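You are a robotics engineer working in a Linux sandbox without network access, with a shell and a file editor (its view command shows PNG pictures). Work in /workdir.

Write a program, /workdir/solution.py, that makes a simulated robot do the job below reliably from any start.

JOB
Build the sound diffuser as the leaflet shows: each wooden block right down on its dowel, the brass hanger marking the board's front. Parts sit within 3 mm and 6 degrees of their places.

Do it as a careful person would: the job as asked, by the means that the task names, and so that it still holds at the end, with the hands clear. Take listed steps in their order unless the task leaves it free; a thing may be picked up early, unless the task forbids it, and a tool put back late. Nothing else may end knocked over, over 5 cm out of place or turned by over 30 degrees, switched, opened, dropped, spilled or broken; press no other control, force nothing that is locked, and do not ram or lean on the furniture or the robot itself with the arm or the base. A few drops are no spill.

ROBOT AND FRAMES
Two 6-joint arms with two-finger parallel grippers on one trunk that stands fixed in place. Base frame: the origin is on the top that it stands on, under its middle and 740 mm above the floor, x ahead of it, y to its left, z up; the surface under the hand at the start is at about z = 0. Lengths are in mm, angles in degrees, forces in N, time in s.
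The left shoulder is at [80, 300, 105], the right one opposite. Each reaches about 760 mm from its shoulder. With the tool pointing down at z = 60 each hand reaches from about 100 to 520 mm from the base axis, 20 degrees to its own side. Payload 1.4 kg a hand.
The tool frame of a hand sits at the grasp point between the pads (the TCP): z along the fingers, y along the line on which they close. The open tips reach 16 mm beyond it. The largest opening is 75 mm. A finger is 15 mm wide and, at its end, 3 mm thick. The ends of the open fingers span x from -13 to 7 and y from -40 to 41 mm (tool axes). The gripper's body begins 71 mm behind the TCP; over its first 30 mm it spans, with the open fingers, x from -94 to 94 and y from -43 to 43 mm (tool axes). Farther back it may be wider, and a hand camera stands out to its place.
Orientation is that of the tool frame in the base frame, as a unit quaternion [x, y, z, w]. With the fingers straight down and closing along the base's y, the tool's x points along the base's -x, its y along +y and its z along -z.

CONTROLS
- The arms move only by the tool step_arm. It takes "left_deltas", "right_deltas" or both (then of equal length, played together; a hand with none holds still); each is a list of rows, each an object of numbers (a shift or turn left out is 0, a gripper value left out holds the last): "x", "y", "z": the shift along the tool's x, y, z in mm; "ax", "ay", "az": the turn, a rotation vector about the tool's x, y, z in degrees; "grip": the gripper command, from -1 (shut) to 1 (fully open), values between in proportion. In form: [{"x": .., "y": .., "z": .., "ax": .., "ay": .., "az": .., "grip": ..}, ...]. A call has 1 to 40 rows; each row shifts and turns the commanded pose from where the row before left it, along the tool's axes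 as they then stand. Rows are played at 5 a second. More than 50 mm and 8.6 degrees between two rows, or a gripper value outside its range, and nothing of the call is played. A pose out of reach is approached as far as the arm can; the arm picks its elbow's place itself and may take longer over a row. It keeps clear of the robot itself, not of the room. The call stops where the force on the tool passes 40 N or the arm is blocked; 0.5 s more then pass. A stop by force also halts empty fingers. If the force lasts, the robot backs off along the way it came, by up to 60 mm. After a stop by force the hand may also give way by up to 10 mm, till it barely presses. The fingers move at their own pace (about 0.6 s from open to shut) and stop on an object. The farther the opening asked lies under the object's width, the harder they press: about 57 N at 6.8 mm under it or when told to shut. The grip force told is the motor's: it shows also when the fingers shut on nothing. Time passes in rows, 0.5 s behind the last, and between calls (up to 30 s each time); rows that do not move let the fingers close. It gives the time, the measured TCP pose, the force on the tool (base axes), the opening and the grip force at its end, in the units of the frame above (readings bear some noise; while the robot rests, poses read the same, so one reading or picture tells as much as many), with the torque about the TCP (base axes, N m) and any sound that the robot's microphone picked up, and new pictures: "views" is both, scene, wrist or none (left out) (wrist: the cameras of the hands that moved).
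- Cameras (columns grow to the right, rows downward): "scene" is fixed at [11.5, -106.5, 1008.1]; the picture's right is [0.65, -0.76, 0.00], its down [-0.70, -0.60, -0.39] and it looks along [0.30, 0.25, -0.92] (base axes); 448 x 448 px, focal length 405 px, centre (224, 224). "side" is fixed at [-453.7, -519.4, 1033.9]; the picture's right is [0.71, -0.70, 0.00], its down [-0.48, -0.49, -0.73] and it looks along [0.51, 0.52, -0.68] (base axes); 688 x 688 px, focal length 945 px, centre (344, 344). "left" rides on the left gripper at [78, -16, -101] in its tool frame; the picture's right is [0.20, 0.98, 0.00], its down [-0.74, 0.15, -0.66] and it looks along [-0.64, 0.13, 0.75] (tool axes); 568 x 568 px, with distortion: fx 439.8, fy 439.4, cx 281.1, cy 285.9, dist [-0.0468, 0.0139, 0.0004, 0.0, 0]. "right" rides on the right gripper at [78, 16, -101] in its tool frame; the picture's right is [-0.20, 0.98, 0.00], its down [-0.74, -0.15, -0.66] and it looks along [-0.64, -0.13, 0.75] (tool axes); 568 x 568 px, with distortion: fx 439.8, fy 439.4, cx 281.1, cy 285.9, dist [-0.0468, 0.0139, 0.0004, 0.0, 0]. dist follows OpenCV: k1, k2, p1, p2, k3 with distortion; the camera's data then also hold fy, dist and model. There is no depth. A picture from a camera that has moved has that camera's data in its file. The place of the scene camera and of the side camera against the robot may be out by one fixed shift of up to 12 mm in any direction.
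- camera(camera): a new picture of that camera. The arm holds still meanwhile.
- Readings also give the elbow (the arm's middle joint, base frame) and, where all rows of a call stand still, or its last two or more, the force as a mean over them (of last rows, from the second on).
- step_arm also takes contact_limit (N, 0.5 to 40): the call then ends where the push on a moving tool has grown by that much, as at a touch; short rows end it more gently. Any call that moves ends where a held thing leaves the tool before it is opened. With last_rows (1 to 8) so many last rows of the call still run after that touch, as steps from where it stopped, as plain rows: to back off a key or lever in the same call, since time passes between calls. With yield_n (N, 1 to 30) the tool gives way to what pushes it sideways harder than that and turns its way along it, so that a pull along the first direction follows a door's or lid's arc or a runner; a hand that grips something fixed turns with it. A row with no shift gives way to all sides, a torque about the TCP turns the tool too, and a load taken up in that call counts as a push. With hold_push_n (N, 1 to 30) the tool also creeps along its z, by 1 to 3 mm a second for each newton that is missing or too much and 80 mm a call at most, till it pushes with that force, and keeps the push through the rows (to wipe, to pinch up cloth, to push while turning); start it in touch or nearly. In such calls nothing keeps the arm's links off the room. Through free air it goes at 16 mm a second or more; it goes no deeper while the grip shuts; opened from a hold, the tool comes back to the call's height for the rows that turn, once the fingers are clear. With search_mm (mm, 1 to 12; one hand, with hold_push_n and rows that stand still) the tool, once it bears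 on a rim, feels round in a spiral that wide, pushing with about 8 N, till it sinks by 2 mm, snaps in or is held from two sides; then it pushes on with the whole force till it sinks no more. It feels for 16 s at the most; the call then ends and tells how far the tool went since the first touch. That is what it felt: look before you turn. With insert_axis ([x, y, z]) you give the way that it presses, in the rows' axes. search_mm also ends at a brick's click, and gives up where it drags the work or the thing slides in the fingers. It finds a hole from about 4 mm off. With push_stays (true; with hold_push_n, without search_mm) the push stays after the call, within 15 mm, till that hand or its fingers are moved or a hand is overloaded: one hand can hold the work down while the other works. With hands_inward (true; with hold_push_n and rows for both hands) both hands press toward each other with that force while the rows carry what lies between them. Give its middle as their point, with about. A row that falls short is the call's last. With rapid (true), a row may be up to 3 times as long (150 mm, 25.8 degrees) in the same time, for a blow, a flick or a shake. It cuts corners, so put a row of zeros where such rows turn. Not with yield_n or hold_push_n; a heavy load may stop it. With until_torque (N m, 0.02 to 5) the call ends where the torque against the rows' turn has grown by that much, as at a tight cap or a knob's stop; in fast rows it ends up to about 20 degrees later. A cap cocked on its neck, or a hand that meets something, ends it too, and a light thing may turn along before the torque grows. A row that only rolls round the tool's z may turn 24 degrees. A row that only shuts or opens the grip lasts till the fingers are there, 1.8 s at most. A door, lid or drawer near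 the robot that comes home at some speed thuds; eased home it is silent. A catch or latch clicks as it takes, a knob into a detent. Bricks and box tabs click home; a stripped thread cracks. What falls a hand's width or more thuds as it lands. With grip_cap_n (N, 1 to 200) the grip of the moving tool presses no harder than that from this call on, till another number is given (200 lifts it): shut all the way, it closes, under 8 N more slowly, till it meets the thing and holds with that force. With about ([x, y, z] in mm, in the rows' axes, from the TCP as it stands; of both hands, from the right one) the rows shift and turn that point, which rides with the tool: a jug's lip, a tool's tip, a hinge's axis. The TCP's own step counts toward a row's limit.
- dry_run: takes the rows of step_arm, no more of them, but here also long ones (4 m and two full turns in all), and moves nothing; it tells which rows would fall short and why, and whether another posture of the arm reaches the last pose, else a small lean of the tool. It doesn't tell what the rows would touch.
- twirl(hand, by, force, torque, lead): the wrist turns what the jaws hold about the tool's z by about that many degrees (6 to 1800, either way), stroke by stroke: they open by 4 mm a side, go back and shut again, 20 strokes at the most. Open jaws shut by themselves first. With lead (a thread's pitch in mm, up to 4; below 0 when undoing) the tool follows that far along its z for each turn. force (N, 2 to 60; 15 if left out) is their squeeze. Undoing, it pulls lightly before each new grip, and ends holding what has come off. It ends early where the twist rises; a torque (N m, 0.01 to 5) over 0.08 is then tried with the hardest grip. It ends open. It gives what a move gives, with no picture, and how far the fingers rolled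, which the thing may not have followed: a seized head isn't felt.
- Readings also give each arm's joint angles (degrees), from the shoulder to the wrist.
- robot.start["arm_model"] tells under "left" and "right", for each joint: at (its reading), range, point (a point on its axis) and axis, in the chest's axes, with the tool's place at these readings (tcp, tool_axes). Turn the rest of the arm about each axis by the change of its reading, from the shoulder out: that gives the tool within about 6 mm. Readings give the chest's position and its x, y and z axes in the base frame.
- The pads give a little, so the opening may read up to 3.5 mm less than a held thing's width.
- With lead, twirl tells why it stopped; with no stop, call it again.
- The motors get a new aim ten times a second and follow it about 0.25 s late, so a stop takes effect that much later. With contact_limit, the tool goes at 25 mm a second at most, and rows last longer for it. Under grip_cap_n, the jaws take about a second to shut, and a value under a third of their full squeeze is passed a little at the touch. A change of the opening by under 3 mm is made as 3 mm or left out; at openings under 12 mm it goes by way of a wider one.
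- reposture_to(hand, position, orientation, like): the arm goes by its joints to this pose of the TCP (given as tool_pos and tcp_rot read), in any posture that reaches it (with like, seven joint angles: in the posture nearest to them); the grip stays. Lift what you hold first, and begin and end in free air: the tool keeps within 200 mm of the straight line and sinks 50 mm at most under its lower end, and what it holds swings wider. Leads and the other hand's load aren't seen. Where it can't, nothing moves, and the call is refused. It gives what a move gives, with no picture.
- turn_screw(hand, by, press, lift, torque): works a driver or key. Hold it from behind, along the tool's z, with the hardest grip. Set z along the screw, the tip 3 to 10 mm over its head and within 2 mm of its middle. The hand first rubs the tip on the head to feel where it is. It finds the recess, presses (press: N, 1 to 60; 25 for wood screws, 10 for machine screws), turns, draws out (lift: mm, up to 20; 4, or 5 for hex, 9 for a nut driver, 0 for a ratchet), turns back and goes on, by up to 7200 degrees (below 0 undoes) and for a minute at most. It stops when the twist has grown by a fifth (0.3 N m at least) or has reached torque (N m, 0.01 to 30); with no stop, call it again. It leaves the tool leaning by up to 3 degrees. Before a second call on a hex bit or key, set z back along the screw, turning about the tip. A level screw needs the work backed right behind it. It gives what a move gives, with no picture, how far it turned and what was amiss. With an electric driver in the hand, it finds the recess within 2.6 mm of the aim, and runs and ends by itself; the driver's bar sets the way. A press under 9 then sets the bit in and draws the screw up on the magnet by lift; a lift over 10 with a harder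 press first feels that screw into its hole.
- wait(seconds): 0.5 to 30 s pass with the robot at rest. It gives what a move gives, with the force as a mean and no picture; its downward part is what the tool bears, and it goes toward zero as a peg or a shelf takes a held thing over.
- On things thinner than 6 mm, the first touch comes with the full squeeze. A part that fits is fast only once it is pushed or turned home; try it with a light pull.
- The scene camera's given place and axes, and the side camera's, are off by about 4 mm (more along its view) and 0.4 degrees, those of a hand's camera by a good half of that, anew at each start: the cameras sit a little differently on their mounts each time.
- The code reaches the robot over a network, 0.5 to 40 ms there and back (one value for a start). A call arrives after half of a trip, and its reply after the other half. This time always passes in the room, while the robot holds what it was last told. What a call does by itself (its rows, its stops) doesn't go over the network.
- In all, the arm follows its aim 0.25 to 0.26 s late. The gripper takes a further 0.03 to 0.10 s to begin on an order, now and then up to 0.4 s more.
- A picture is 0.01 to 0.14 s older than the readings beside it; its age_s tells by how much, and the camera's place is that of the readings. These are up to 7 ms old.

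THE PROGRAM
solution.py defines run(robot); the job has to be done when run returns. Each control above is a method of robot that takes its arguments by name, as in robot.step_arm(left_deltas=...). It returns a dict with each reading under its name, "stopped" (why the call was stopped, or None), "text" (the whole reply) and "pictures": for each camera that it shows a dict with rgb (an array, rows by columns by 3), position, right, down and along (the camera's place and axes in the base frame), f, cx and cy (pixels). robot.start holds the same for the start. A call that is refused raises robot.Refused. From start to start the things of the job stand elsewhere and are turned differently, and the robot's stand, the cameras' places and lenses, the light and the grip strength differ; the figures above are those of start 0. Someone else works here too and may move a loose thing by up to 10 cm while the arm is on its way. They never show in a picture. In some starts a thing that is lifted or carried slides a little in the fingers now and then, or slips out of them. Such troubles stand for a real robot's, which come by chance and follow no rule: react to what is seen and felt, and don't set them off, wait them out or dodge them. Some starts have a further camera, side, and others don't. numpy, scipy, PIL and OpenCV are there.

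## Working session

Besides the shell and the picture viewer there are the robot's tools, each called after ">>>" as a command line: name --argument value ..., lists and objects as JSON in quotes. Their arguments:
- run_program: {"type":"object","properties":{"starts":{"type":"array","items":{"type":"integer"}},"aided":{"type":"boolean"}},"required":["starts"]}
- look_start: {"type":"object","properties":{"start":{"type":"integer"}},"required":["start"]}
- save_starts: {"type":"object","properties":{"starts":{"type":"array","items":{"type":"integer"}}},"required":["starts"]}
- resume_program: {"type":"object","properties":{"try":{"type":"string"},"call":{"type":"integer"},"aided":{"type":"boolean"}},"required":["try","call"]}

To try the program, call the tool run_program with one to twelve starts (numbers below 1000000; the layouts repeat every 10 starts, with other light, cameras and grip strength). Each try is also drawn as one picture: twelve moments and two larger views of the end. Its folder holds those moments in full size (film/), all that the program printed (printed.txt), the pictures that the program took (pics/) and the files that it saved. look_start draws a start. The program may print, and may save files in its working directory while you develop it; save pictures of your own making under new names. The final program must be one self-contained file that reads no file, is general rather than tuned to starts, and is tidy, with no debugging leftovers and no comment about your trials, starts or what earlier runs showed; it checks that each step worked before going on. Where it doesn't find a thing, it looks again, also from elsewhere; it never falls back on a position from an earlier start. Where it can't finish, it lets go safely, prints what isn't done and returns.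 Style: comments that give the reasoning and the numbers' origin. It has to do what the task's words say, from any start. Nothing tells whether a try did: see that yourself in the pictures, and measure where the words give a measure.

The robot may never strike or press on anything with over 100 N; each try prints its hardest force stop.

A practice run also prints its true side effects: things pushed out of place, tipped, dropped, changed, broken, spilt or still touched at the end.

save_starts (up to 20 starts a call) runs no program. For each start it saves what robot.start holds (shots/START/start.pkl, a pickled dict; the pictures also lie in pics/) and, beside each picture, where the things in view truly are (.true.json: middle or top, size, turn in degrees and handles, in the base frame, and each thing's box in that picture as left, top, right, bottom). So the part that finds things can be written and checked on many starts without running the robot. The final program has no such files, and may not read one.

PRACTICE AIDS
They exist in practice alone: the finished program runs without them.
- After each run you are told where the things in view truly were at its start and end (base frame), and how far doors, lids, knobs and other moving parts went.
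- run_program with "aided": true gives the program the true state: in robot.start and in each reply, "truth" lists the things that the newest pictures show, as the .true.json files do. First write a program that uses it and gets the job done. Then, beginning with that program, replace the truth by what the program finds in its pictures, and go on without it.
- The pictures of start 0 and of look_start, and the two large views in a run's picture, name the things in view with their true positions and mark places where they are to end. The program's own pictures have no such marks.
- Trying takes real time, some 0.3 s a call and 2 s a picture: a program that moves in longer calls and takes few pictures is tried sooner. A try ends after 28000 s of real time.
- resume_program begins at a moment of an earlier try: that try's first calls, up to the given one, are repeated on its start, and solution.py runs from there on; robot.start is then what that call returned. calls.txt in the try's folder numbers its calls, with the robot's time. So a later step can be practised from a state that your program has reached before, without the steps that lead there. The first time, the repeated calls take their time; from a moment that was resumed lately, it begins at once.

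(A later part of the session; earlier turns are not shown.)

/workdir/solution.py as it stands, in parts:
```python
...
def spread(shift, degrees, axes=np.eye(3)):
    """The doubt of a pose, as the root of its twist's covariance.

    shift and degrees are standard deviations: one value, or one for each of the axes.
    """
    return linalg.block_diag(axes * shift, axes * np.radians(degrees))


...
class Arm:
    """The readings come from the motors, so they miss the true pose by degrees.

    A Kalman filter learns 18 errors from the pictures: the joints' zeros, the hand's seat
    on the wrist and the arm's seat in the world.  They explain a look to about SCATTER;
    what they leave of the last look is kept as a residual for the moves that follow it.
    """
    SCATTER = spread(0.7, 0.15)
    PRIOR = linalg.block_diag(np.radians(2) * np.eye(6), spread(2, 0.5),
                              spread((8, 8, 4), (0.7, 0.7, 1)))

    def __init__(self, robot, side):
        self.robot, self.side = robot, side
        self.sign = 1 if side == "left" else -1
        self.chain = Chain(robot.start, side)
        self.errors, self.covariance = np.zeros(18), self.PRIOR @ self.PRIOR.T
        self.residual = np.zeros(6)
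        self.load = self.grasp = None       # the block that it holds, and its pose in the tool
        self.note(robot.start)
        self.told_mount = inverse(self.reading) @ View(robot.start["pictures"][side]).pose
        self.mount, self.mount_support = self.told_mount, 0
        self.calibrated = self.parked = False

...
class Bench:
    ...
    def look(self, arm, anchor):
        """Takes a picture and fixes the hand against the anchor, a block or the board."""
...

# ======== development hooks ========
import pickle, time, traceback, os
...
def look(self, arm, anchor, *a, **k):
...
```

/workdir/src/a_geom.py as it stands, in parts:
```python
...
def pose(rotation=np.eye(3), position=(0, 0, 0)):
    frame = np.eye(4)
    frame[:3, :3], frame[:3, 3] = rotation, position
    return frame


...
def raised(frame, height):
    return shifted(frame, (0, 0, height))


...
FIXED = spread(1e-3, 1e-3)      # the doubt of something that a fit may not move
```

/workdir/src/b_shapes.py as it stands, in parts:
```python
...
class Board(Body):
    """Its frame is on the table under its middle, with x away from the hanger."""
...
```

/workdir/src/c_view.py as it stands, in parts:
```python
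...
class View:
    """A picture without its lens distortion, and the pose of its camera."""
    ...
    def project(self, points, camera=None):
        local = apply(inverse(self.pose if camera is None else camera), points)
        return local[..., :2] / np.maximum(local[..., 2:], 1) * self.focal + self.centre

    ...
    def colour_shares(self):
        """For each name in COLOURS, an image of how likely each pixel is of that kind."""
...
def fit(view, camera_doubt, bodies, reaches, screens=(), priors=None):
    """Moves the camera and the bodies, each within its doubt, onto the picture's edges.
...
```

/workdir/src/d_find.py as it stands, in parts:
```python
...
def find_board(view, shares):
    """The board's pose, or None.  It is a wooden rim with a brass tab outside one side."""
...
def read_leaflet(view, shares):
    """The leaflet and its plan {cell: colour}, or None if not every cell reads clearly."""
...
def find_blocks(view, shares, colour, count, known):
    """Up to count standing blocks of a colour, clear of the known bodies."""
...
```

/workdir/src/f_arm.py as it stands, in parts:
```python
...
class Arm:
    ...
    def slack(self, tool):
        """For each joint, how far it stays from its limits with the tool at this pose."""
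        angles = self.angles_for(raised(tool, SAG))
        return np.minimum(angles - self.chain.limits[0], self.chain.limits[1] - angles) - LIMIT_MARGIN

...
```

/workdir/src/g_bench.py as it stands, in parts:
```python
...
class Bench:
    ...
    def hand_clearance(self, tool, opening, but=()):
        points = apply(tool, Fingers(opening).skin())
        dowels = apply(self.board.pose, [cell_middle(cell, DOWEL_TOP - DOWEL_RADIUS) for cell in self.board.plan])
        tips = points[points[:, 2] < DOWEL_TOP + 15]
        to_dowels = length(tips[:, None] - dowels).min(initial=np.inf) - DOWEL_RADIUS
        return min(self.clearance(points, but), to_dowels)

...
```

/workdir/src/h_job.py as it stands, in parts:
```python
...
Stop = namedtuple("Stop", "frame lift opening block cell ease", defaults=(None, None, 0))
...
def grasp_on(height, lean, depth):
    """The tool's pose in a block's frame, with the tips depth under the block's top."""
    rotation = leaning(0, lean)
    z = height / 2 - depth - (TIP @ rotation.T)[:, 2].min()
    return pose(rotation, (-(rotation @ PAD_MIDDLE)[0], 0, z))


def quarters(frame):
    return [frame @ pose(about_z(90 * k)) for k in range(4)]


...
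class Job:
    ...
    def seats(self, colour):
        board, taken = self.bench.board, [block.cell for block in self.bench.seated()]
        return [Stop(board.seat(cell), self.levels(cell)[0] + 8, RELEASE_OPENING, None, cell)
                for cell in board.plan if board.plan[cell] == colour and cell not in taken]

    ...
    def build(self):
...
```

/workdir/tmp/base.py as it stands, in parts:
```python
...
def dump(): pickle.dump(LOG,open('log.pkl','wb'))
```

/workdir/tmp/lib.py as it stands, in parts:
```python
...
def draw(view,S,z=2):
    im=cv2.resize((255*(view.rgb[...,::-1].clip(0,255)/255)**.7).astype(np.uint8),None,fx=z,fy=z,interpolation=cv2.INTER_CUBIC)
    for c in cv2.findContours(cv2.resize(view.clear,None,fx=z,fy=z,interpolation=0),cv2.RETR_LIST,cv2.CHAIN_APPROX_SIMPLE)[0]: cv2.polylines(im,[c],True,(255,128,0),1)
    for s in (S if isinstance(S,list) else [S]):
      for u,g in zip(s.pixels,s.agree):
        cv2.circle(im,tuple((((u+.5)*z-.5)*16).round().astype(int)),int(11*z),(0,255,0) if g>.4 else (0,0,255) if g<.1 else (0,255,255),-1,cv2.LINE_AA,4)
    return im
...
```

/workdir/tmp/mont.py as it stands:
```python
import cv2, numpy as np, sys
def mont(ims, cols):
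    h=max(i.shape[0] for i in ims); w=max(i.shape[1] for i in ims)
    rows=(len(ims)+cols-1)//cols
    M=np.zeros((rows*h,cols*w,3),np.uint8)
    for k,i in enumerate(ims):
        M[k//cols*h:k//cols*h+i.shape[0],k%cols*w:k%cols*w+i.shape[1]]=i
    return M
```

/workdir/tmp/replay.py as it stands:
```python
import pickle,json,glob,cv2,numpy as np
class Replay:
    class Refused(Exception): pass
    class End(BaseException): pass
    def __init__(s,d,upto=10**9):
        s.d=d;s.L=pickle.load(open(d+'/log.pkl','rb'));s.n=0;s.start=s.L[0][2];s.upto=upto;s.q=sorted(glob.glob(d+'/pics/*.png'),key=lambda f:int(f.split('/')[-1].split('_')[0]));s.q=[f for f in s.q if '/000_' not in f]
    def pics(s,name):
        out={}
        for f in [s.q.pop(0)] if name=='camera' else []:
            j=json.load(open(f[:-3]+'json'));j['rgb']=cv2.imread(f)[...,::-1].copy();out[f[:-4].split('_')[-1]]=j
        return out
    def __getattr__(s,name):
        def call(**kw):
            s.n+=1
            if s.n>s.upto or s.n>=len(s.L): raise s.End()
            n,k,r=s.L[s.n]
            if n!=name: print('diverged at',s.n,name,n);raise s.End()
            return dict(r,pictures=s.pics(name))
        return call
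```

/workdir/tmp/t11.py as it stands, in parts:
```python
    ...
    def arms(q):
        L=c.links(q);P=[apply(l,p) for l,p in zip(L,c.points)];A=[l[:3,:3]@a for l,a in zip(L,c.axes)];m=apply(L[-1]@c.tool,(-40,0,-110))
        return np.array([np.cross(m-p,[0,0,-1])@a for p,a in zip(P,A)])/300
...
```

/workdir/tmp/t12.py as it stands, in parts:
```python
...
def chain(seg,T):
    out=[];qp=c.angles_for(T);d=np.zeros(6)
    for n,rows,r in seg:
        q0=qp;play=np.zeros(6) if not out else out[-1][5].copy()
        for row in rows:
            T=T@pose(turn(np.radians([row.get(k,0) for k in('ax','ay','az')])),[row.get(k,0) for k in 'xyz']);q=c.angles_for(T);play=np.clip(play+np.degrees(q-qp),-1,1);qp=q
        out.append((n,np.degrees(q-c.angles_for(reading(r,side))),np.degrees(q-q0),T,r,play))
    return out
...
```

View /workdir/tmp/a.png

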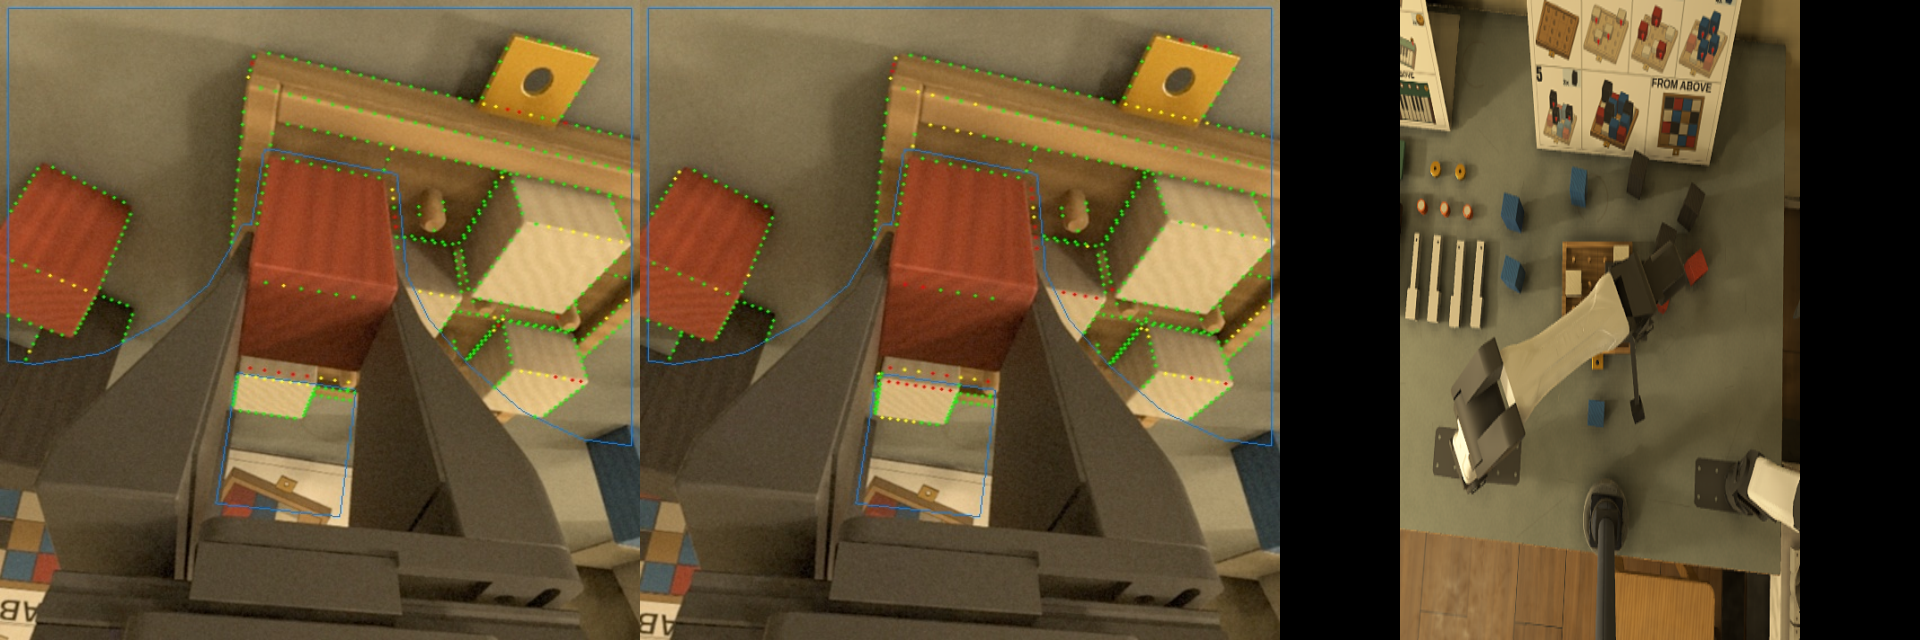

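```bash
cd /workdir/tmp; grep -E "^    white|TROUBLE" ../runs/008_start15/printed.txt | cut -c1-100; rm -f a.png; cat > t16.py <<'E'
from lib import *
from replay import Replay
d='/workdir/runs/008_start15'
fs=sorted(glob.glob(d+'/pics/*scene.png'));print(fs)
ims=[]
for f in fs[1:4]:
    j=json.load(open(f[:-3]+'json'));j['rgb']=cv2.imread(f)[...,::-1].copy()
    v=View(j);sh=v.colour_shares();bd=Board(find_board(v,sh));lf=read_leaflet(v,sh)[0]
    bl=find_blocks(v,sh,'white',6,[bd,lf])
    for b in bl: print(b.pose[:2,3],b.info)
    ims.append(draw(v,[fit(v,FIXED,bl,(2,))],1.4));print()
cv2.imwrite('a.png',np.hstack(ims))
E
python3 t16.py
```

```text
    white left 24.6 [-4.1  0.  13.3] [197.1 240.7] (3, 1)
    white left 24.6 [-4.1  0.  13.3] [242.8 -96.8] (2, 2)
    white left 15.1 [-6.   0.  13.8] [306.8 191.5] (1, 0)
TROUBLE it is not where it was
    white left 18.9 [-4.1  0.  13.3] [305.4 194.3] (1, 0)
    white left 15.6 [-5.1  0.  13.7] [ 67.9 420.5] (0, 3)
TROUBLE it is not where it was
TROUBLE no white block can be taken to its place
TROUBLE no white block can be taken to its place
['/workdir/runs/008_start15/pics/000_scene.png', '/workdir/runs/008_start15/pics/003_scene.png', '/workdir/runs/008_start15/pics/086_scene.png', '/workdir/runs/008_start15/pics/132_scene.png', '/workdir/runs/008_start15/pics/136_scene.png', '/workdir/runs/008_start15/pics/139_scene.png']
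[242.82 -96.81] (np.float64(0.6897354853370237), (52, np.float64(0.804663169101823)), np.float32(0.8782143))
[305.46 194.35] (np.float64(0.6500836782283292), (66, np.float64(0.7446295697370072)), np.float32(0.86386806))
[100.77 417.02] (np.float64(0.26175173313507466), (66, np.float64(0.3692966042098437)), np.float32(0.91794914))
[197.1  240.73] (np.float64(0.25194728241738273), (66, np.float64(0.6954356085550206)), np.float32(0.23356867))
[ 77.47 383.6 ] (np.float64(0.24082013866337224), (52, np.float64(0.21770143094798255)), np.float32(0.7286368))
[111.98 369.5 ] (np.float64(0.14829334792180163), (64, np.float64(0.34234691819491386)), np.float32(0.4643477))

[305.43 194.35] (np.float64(0.6528264545355253), (66, np.float64(0.7483922640316719)), np.float32(0.8606645))
[ 67.35 420.42] (np.float64(0.2489012822438729), (66, np.float64(0.4614856972030126)), np.float32(0.7416995))
[ 73.32 363.58] (np.float64(0.22901984427764976), (66, np.float64(0.4234588228609725)), np.float32(0.7507249))
[479.07 398.78] (np.float64(0.14103718481764752), (66, np.float64(0.3312914734778755)), np.float32(0.28898326))
[108.31 362.27] (np.float64(0.12457724451118425), (42, np.float64(0.4263211371276833)), np.float32(0.40818563))
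[428.58 376.79] (np.float64(0.11938342677228124), (66, np.float64(0.34603789750457054)), np.float32(0.2363237))

[ 69.95 351.28] (np.float64(0.224685254071266), (66, np.float64(0.5234917486775174)), np.float32(0.4209557))
[ 68.77 389.78] (np.float64(0.22002142662925367), (55, np.float64(0.3394849973710671)), np.float32(0.7165269))
[107.34 362.48] (np.float64(0.1405870308483489), (44, np.float64(0.4107647512742236)), np.float32(0.42937037))
[478.44 398.88] (np.float64(0.1366789930785128), (66, np.float64(0.2668448616157821)), np.float32(0.2935286))
[420.84 382.25] (np.float64(0.11043302680486741), (66, np.float64(0.3072462826647978)), np.float32(0.37643188))
```

View /workdir/tmp/a.png

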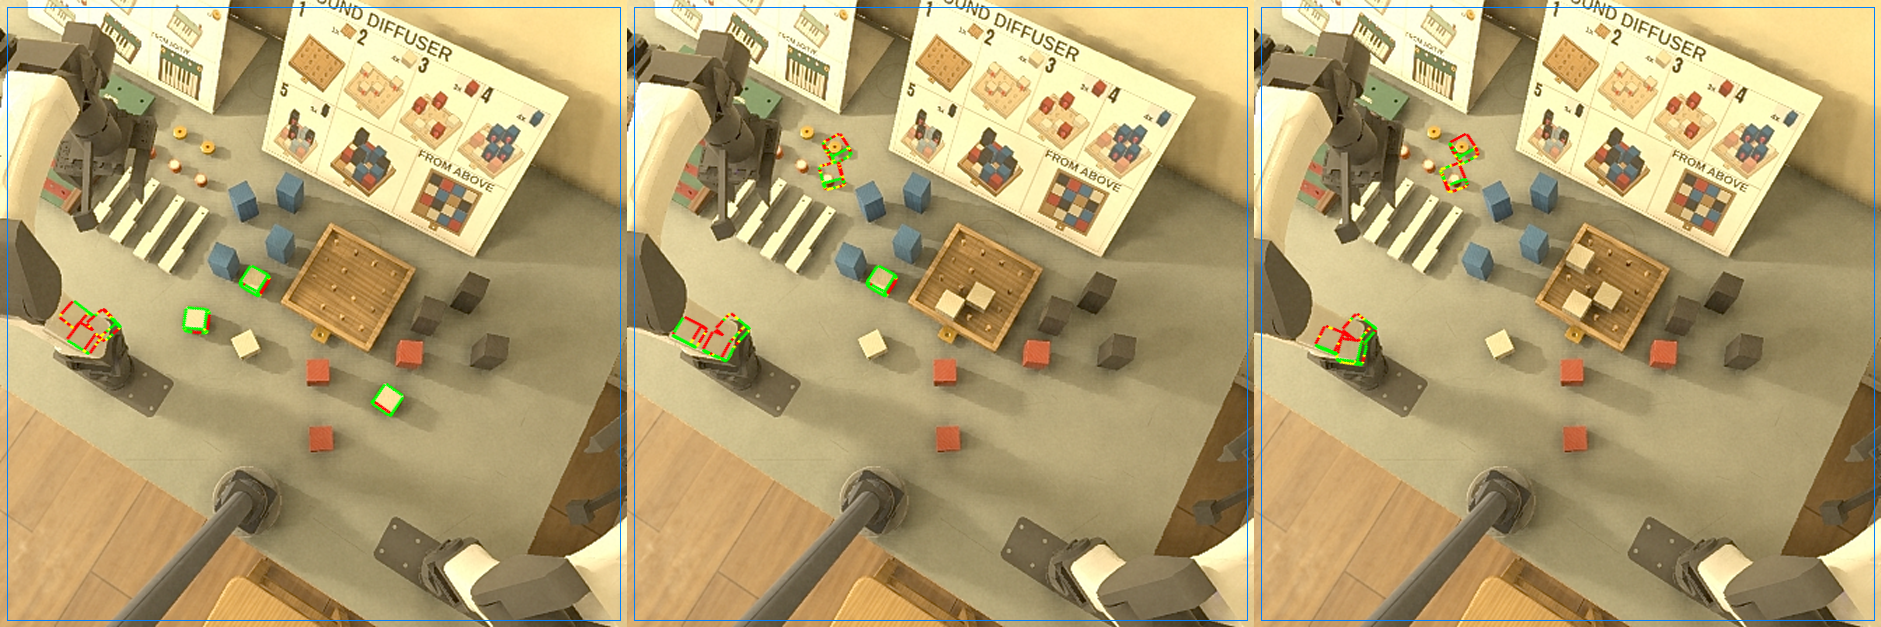

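```bash
cd /workdir/tmp; rm -f a.png; python3 - <<'E'
import cv2,numpy as np,glob
R='/workdir/runs/008_start'
f=[R+'15/look068.jpg',sorted(glob.glob(R+'15/look07*.jpg'))[0],R+'15/look108.jpg']
im=[cv2.imread(x) for x in f]
cv2.imwrite('a.png',np.hstack(im))
E
cat > t17.py <<'E'
from lib import *
from replay import Replay
import io,contextlib
for d,upto in (('008_start10',61),('008_start11',56)):
    r=Replay('/workdir/runs/'+d,upto);J=Job(r)
    J.recover=lambda: (_ for _ in ()).throw(Replay.End())
    try: J.build()
    except Replay.End: pass
    s=J.seats('white')[0];print(s.cell,s.frame[:3,3],s.lift)
    for arm in J.arms:
        print(arm.side,np.degrees(arm.errors[:6]))
        for lean in (0,8,16,24,32):
            g=grasp_on(26,lean,16)
            print(lean,[(np.degrees(np.minimum(arm.slack(f@g),arm.slack(raised(f@g,s.lift)))).round().astype(int).tolist()[2:],round(J.bench.hand_clearance(f@g,46))) for f in quarters(s.frame)])
E
python3 t17.py
```

```text
TROUBLE no white block can be taken to its place
(0, 3) [385.81  50.19  31.26] 21.1
left [ 0.46  0.39  0.43 -0.72  0.1  -3.48]
0 [([16, 5, 85, 80], 5), ([40, 14, 86, -8], 5), ([43, 15, 86, -21], 5), ([20, 6, 85, 69], 5)]
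8 [([29, 16, 83, 79], 5), ([32, 6, 80, -11], 5), ([32, 4, 81, -24], 5), ([28, 14, 79, 67], 5)]
16 [([39, 26, 78, 77], 5), ([23, -2, 74, -15], 5), ([19, -8, 77, -27], 5), ([36, 21, 72, 65], 5)]
24 [([49, 36, 72, 77], 5), ([12, -12, 68, -19], 0), ([2, -22, 73, -30], 5), ([43, 27, 65, 63], 5)]
32 [([58, 46, 67, 76], 5), ([-2, -24, 63, -23], -4), ([-27, -42, 70, -33], 5), ([49, 34, 57, 62], 5)]
right [0. 0. 0. 0. 0. 0.]
0 [([-27, -14, 86, 70], 5), ([-27, -14, 86, 78], 5), ([15, 5, 86, -11], 5), ([17, 6, 86, -20], 5)]
8 [([-10, -2, 80, 69], 5), ([-11, -1, 81, 77], 5), ([-2, -8, 80, -14], 5), ([-1, -9, 81, -22], 5)]
16 [([9, 12, 74, 67], 5), ([11, 15, 75, 75], 5), ([-27, -26, 74, -17], 5), ([-27, -27, 76, -25], 5)]
24 [([22, 23, 67, 66], 5), ([25, 27, 70, 75], 0), ([-27, -30, 69, -20], 5), ([-27, -32, 71, -28], 5)]
32 [([32, 33, 60, 66], 5), ([37, 38, 64, 75], -4), ([-27, -36, 64, -24], 5), ([-27, -38, 67, -32], 5)]
TROUBLE no white block can be taken to its place
(0, 3) [420.55  16.21  31.27] 21.1
left [ 1.12 -0.13  0.06 -2.58  1.06 -0.28]
0 [([-27, -16, 85, 87], 5), ([14, 2, 85, -1], 5), ([22, 6, 85, -30], 5), ([-27, -17, 85, 61], 1)]
8 [([-7, -1, 83, 86], 4), ([1, -8, 80, -4], 5), ([3, -10, 80, -32], 5), ([-4, -2, 78, 59], 5)]
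16 [([15, 16, 79, 85], 1), ([-27, -26, 74, -7], 5), ([-27, -31, 77, -34], -2), ([10, 8, 71, 57], 5)]
24 [([30, 29, 74, 85], 1), ([-27, -31, 68, -11], -6), ([-27, -37, 73, -37], -16), ([20, 16, 64, 56], 5)]
32 [([42, 41, 69, 85], -1), ([-27, -35, 62, -15], -11), ([-27, -42, 70, -40], -14), ([28, 23, 56, 55], 5)]
right [0. 0. 0. 0. 0. 0.]
0 [([-27, -14, 86, 72], 5), ([-27, -14, 86, 77], 5), ([15, 5, 86, -13], 5), ([16, 6, 86, -18], 1)]
8 [([-13, -2, 80, 70], 4), ([-13, -2, 81, 75], 5), ([-3, -9, 80, -15], 5), ([-2, -9, 80, -20], 5)]
16 [([9, 13, 74, 69], 1), ([10, 14, 75, 74], 5), ([-27, -26, 74, -18], -2), ([-27, -27, 75, -23], 5)]
24 [([22, 23, 68, 68], 1), ([24, 26, 69, 73], -6), ([-27, -31, 69, -22], -16), ([-27, -32, 71, -27], 5)]
32 [([33, 33, 61, 68], -1), ([36, 37, 63, 73], -11), ([-27, -36, 65, -26], -14), ([-27, -37, 67, -30], 5)]
```

View /workdir/tmp/a.png

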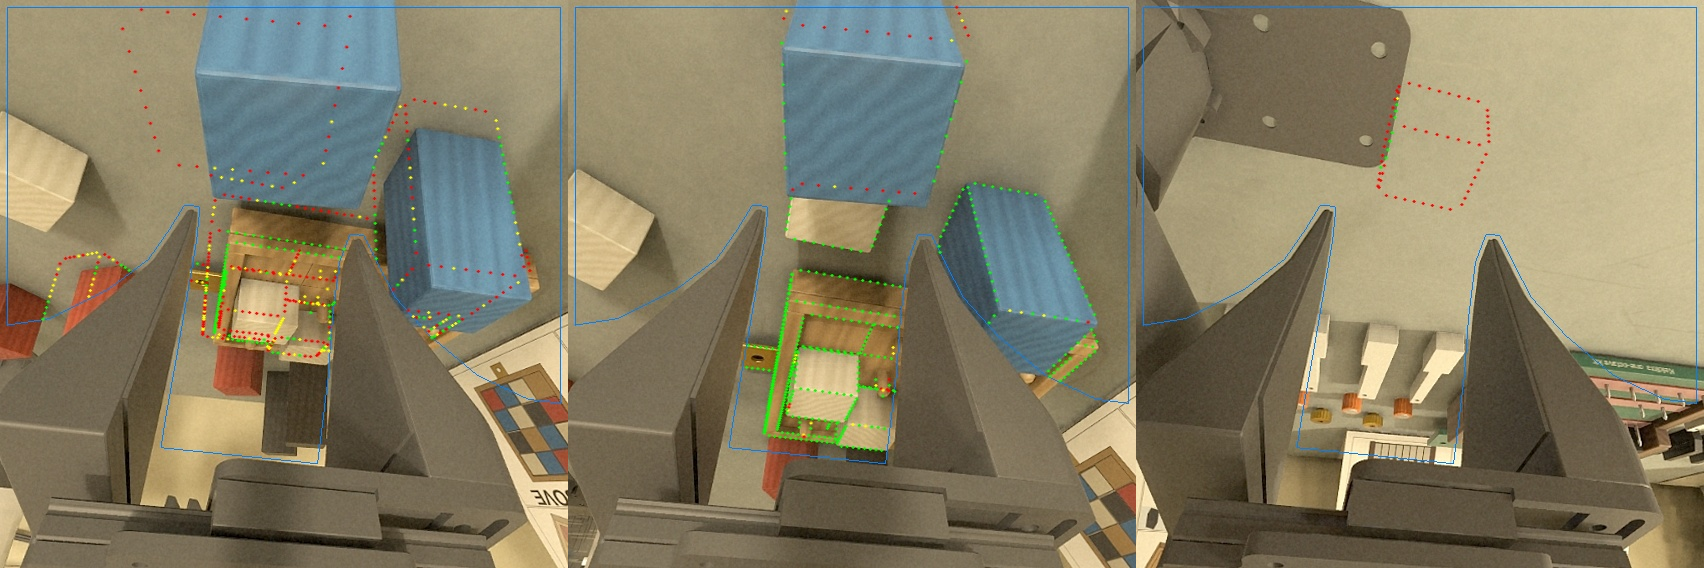

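```bash
cd /workdir/tmp; python3 - <<'E'
s=open('t17.py').read()
s=s.replace("s=J.seats('white')[0];print(s.cell,s.frame[:3,3],s.lift)","k=[b for b in J.bench.blocks if b.colour=='white' and not b.cell][0];s=Stop(k.pose,36,50,k);print(k.pose[:3,3],np.degrees(J.arms[0].chain.limits).round(),J.arms[0].chain.points,r.start['arm_model']['left']['range'])")
s=s.replace("[2:],round(J.bench.hand_clearance(f@g,46))",",round(J.bench.hand_clearance(f@g,50,[k]))").replace("(0,8,16,24,32)","(-16,-8,0,8,16,32)")
open('t17.py','w').write(s)
E
python3 t17.py 2>&1 | head -24
```

```text
TROUBLE no white block can be taken to its place
[142.01 228.44  13.  ] [[-148. -114.  -37. -168.  -88. -118.]
 [ 173.   92.   99.    8.   88.  118.]] [[ 59.9 300.   64.2]
 [ 79.9 299.8 105.1]
 [194.2 299.1 343.1]
 [446.2 297.5 352.7]
 [484.3 297.3 277.9]
 [444.1 297.3 243.4]] [[-148.0, 173.0], [-88.0, 118.0], [0.0, 0.0], [2.0, 175.0], [-88.0, 88.0], [2.0, 178.0], [-118.0, 118.0]]
left [ 0.46  0.39  0.43 -0.72  0.1  -3.48]
-16 [([155, 71, 33, 11, 77, 81], 3), ([138, 33, 16, 4, 70, 13], -39), ([84, 47, 20, 8, 71, 43], -27), ([117, 75, 37, 10, 82, 101], -13)]
-8 [([151, 64, 30, 12, 80, 76], 3), ([156, 34, 18, 5, 79, -5], -39), ([97, 44, 21, 8, 79, 30], -27), ([120, 67, 33, 13, 84, 98], -19)]
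0 [([145, 57, 28, 14, 85, 70], 1), ([146, 41, 21, 4, 86, -19], -39), ([111, 45, 23, 7, 85, 16], -28), ([123, 59, 29, 15, 85, 94], -26)]
8 [([138, 50, 26, 14, 81, 63], -12), ([136, 48, 25, 2, 81, -30], -36), ([124, 49, 25, 4, 78, 3], -27), ([128, 51, 26, 16, 81, 90], -24)]
16 [([128, 45, 24, 14, 73, 53], -21), ([129, 56, 29, -1, 78, -38], -25), ([134, 55, 28, 1, 73, -9], -26), ([134, 43, 23, 17, 75, 84], -26)]
32 [([102, 43, 22, 9, 55, 27], -27), ([120, 72, 36, -8, 75, -48], -3), ([149, 69, 34, -6, 66, -26], -18), ([157, 30, 18, 15, 58, 65], -27)]
right [0. 0. 0. 0. 0. 0.]
-16 [([98, 41, -27, -18, 73, 60], 3), ([86, 40, -27, -22, 80, 95], -39), ([81, 52, -18, -3, 71, 9], -27), ([95, 75, 27, 27, 78, -35], -13)]
-8 [([96, 43, -27, -15, 79, 58], 3), ([87, 42, -27, -17, 83, 94], -39), ([83, 49, -27, -10, 78, 7], -27), ([93, 68, 9, 11, 82, -36], -19)]
0 [([94, 44, -27, -12, 86, 55], 1), ([88, 43, -27, -11, 86, 92], -39), ([86, 45, -27, -13, 86, 5], -28), ([92, 50, -27, -14, 86, -37], -26)]
8 [([91, 45, -27, -9, 79, 53], -12), ([89, 45, -27, -5, 83, 92], -36), ([88, 45, -27, -16, 79, 2], -27), ([91, 45, -27, -20, 83, -38], -24)]
16 [([89, 46, -27, -7, 72, 51], -21), ([90, 46, -27, 1, 79, 91], -25), ([91, 45, -27, -20, 72, -1], -26), ([89, 44, -27, -26, 79, -40], -26)]
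32 [([84, 49, -27, -2, 56, 49], -27), ([93, 74, 21, 38, 71, 92], -3), ([95, 43, -27, -28, 59, -9], -18), ([87, 41, -27, -38, 74, -44], -27)]
TROUBLE no white block can be taken to its place
[176.85 252.2   12.99] [[-148. -114.  -37. -168.  -88. -118.]
```

```bash
cd /workdir/runs; grep -h "out of reach" 00[78]*/printed.txt | cut -c1-600 | head; cd ../tmp; rm -f a.png; python3 - <<'E'
from lib import *
ims=[]
for f in ('/workdir/shots/0/pics/000_side.png','/workdir/runs/008_start15/pics/086_scene.png'):
    j=json.load(open(f[:-3]+'json'));j['rgb']=cv2.imread(f)[...,::-1].copy();v=View(j)
    z=4 if 'scene' in f else 2.6
    im=cv2.resize(cv2.imread(f),None,fx=z,fy=z,interpolation=cv2.INTER_CUBIC)
    a=np.linspace(0,6.29,40)
    for c,rs in (((60,300),((36,10),(36,60),(45,105),(45,140))),((60,-300),((36,10),(36,60),(45,105),(45,140))),((0,0),((45,0),(45,40),(30,80),(20,120),(20,250)))):
        for r,h in rs:
            p=v.project(np.c_[c[0]+r*np.cos(a),c[1]+r*np.sin(a),0*a+h])
            cv2.polylines(im,[((p+.5)*z).astype(np.int32)],True,(0,255,255),1)
    def crop(P,w=260):
        u=((v.project(np.array(P,float))+.5)*z).astype(int);q=np.pad(im,((w,w),(w,w),(0,0)));return q[u[1]:u[1]+2*w,u[0]:u[0]+2*w]
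    ims+=[crop((60,300,70)),crop((0,0,70)),crop((60,-300,70))]
cv2.imwrite('a.png',mont(ims,3))
E
```

```text
  #107 t134.5 l n27 [ 52.2 417.4  80.9] F [ 0.5  0.1 -0.2] w 50.4 0.1   {'left hand out of reach, approached as far as the arm can': "row 26 (row 26: the arm would meet the robot's body; short by 5.0 mm and 0.0 degrees)"}
```

View /workdir/tmp/a.png

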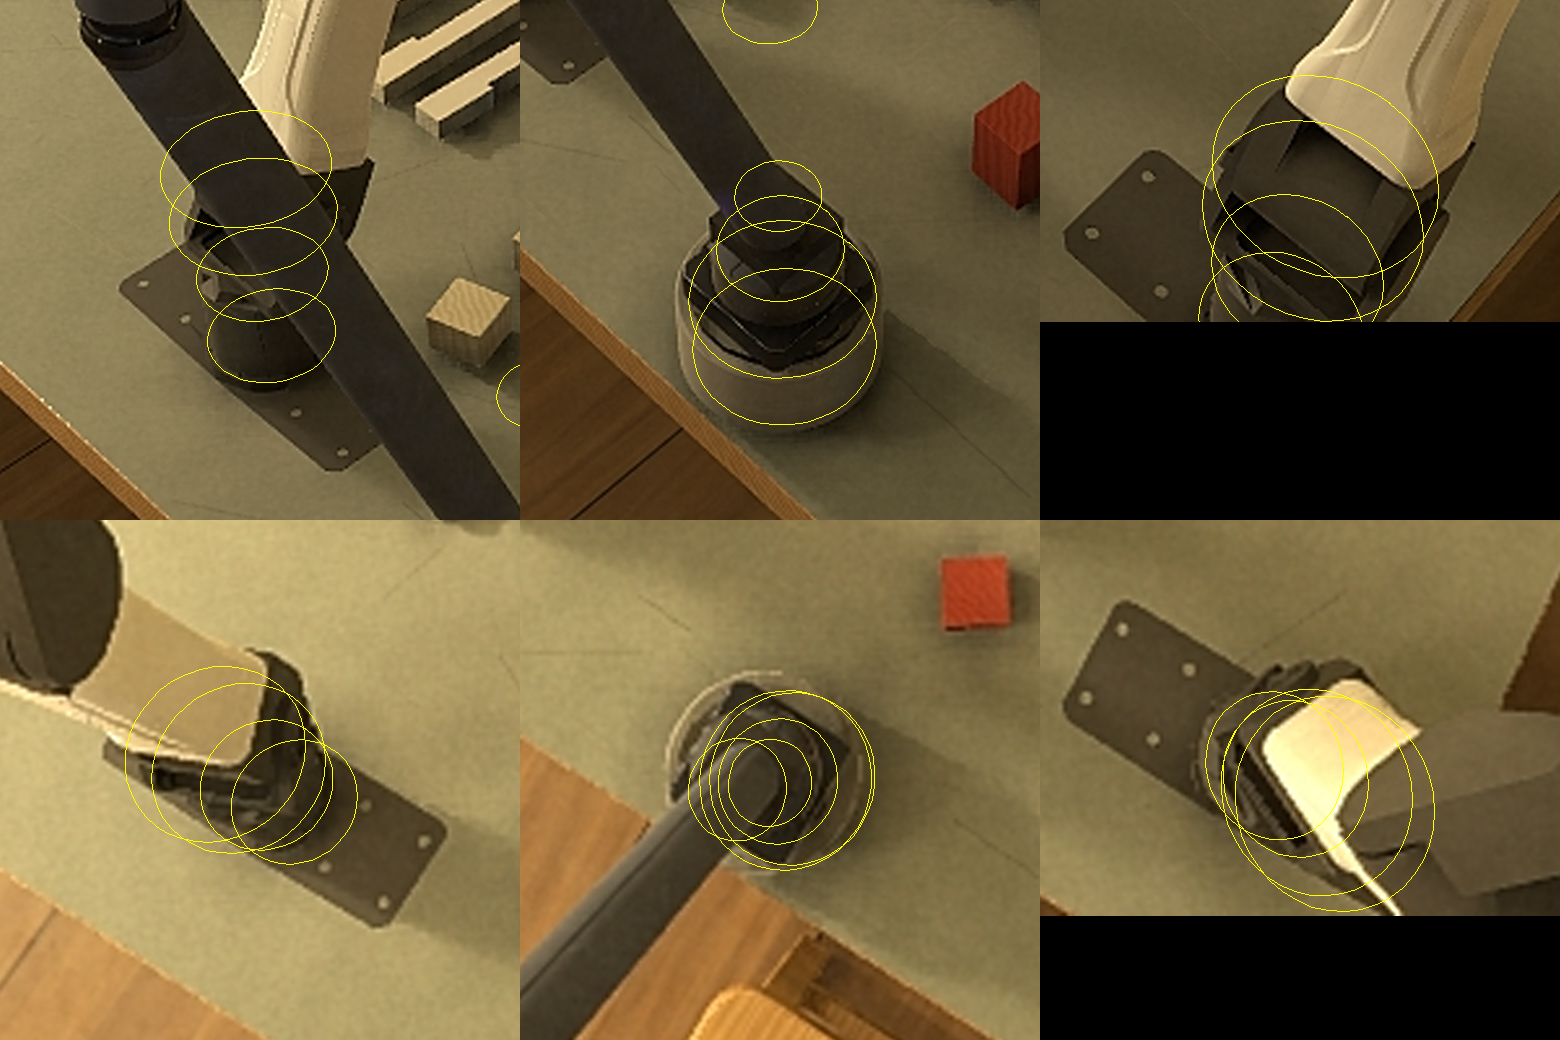

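```bash
cd /workdir/tmp; mkdir -p snaps; cat > snap.py <<'E'
import sys,pickle,os,io,contextlib,copy
from replay import Replay
for d in sys.argv[1:]:
    src=open(d+'/solution.py').read().split('# ======== development hooks')[0]
    G={};exec(compile(src,'s','exec'),G);out=[]
    r=Replay(d);look=G['Bench'].look
    def hook(self,arm,anchor,*a):
        S=dict(run=d,n=r.n+1,file=r.q[0],side=arm.side,arm={k:copy.deepcopy(getattr(arm,k)) for k in ('errors','covariance','residual','reading','opening','grasp','mount','mount_support','calibrated')},
          load=self.blocks.index(arm.load) if arm.load else None,anchor='board' if anchor is self.board else None if anchor is None else self.blocks.index(anchor),
          board=self.board.pose.copy(),plan=self.board.plan,leaflet=self.leaflet.pose.copy(),blocks=[(b.colour,b.pose.copy(),b.cell,getattr(b,'quarter',None)) for b in self.blocks])
        out.append(S);S['ok']=False
        v=look(self,arm,anchor,*a);S['ok']=True;S['after']=arm.pose;S['grasp_after']=arm.grasp;S['share']=self.last[2];return v
    G['Bench'].look=hook
    try:
        with contextlib.redirect_stdout(io.StringIO()): G['Job'](r).build()
    except (Replay.End,Exception) as e: print(d,repr(e)[:60])
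    pickle.dump(out,open('snaps/'+os.path.basename(d)+'.pkl','wb'));print(d,len(out),r.n,len(r.L))
E
ls -d ../runs/00[78]* | sed 's#\.\.#/workdir#' | OMP_NUM_THREADS=1 OPENBLAS_NUM_THREADS=1 xargs -P2 -n1 python3 snap.py
```

```text
/workdir/runs/007_start2 66 340 341
/workdir/runs/007_start1 68 368 369
/workdir/runs/007_start3 60 331 332
/workdir/runs/007_start4 63 331 332
/workdir/runs/008_start10 13 73 74
/workdir/runs/008_start0 70 356 357
/workdir/runs/008_start11 12 68 69
/workdir/runs/008_start12 69 374 375
/workdir/runs/008_start13 59 305 306
/workdir/runs/008_start15 21 118 119
/workdir/runs/008_start14 64 312 313
/workdir/runs/008_start5 7 33 34
/workdir/runs/008_start6 4 27 28
/workdir/runs/008_start8 Trouble('no free way')
/workdir/runs/008_start8 28 155 156
/workdir/runs/008_start7 66 354 355
/workdir/runs/008_start9 72 374 375
```

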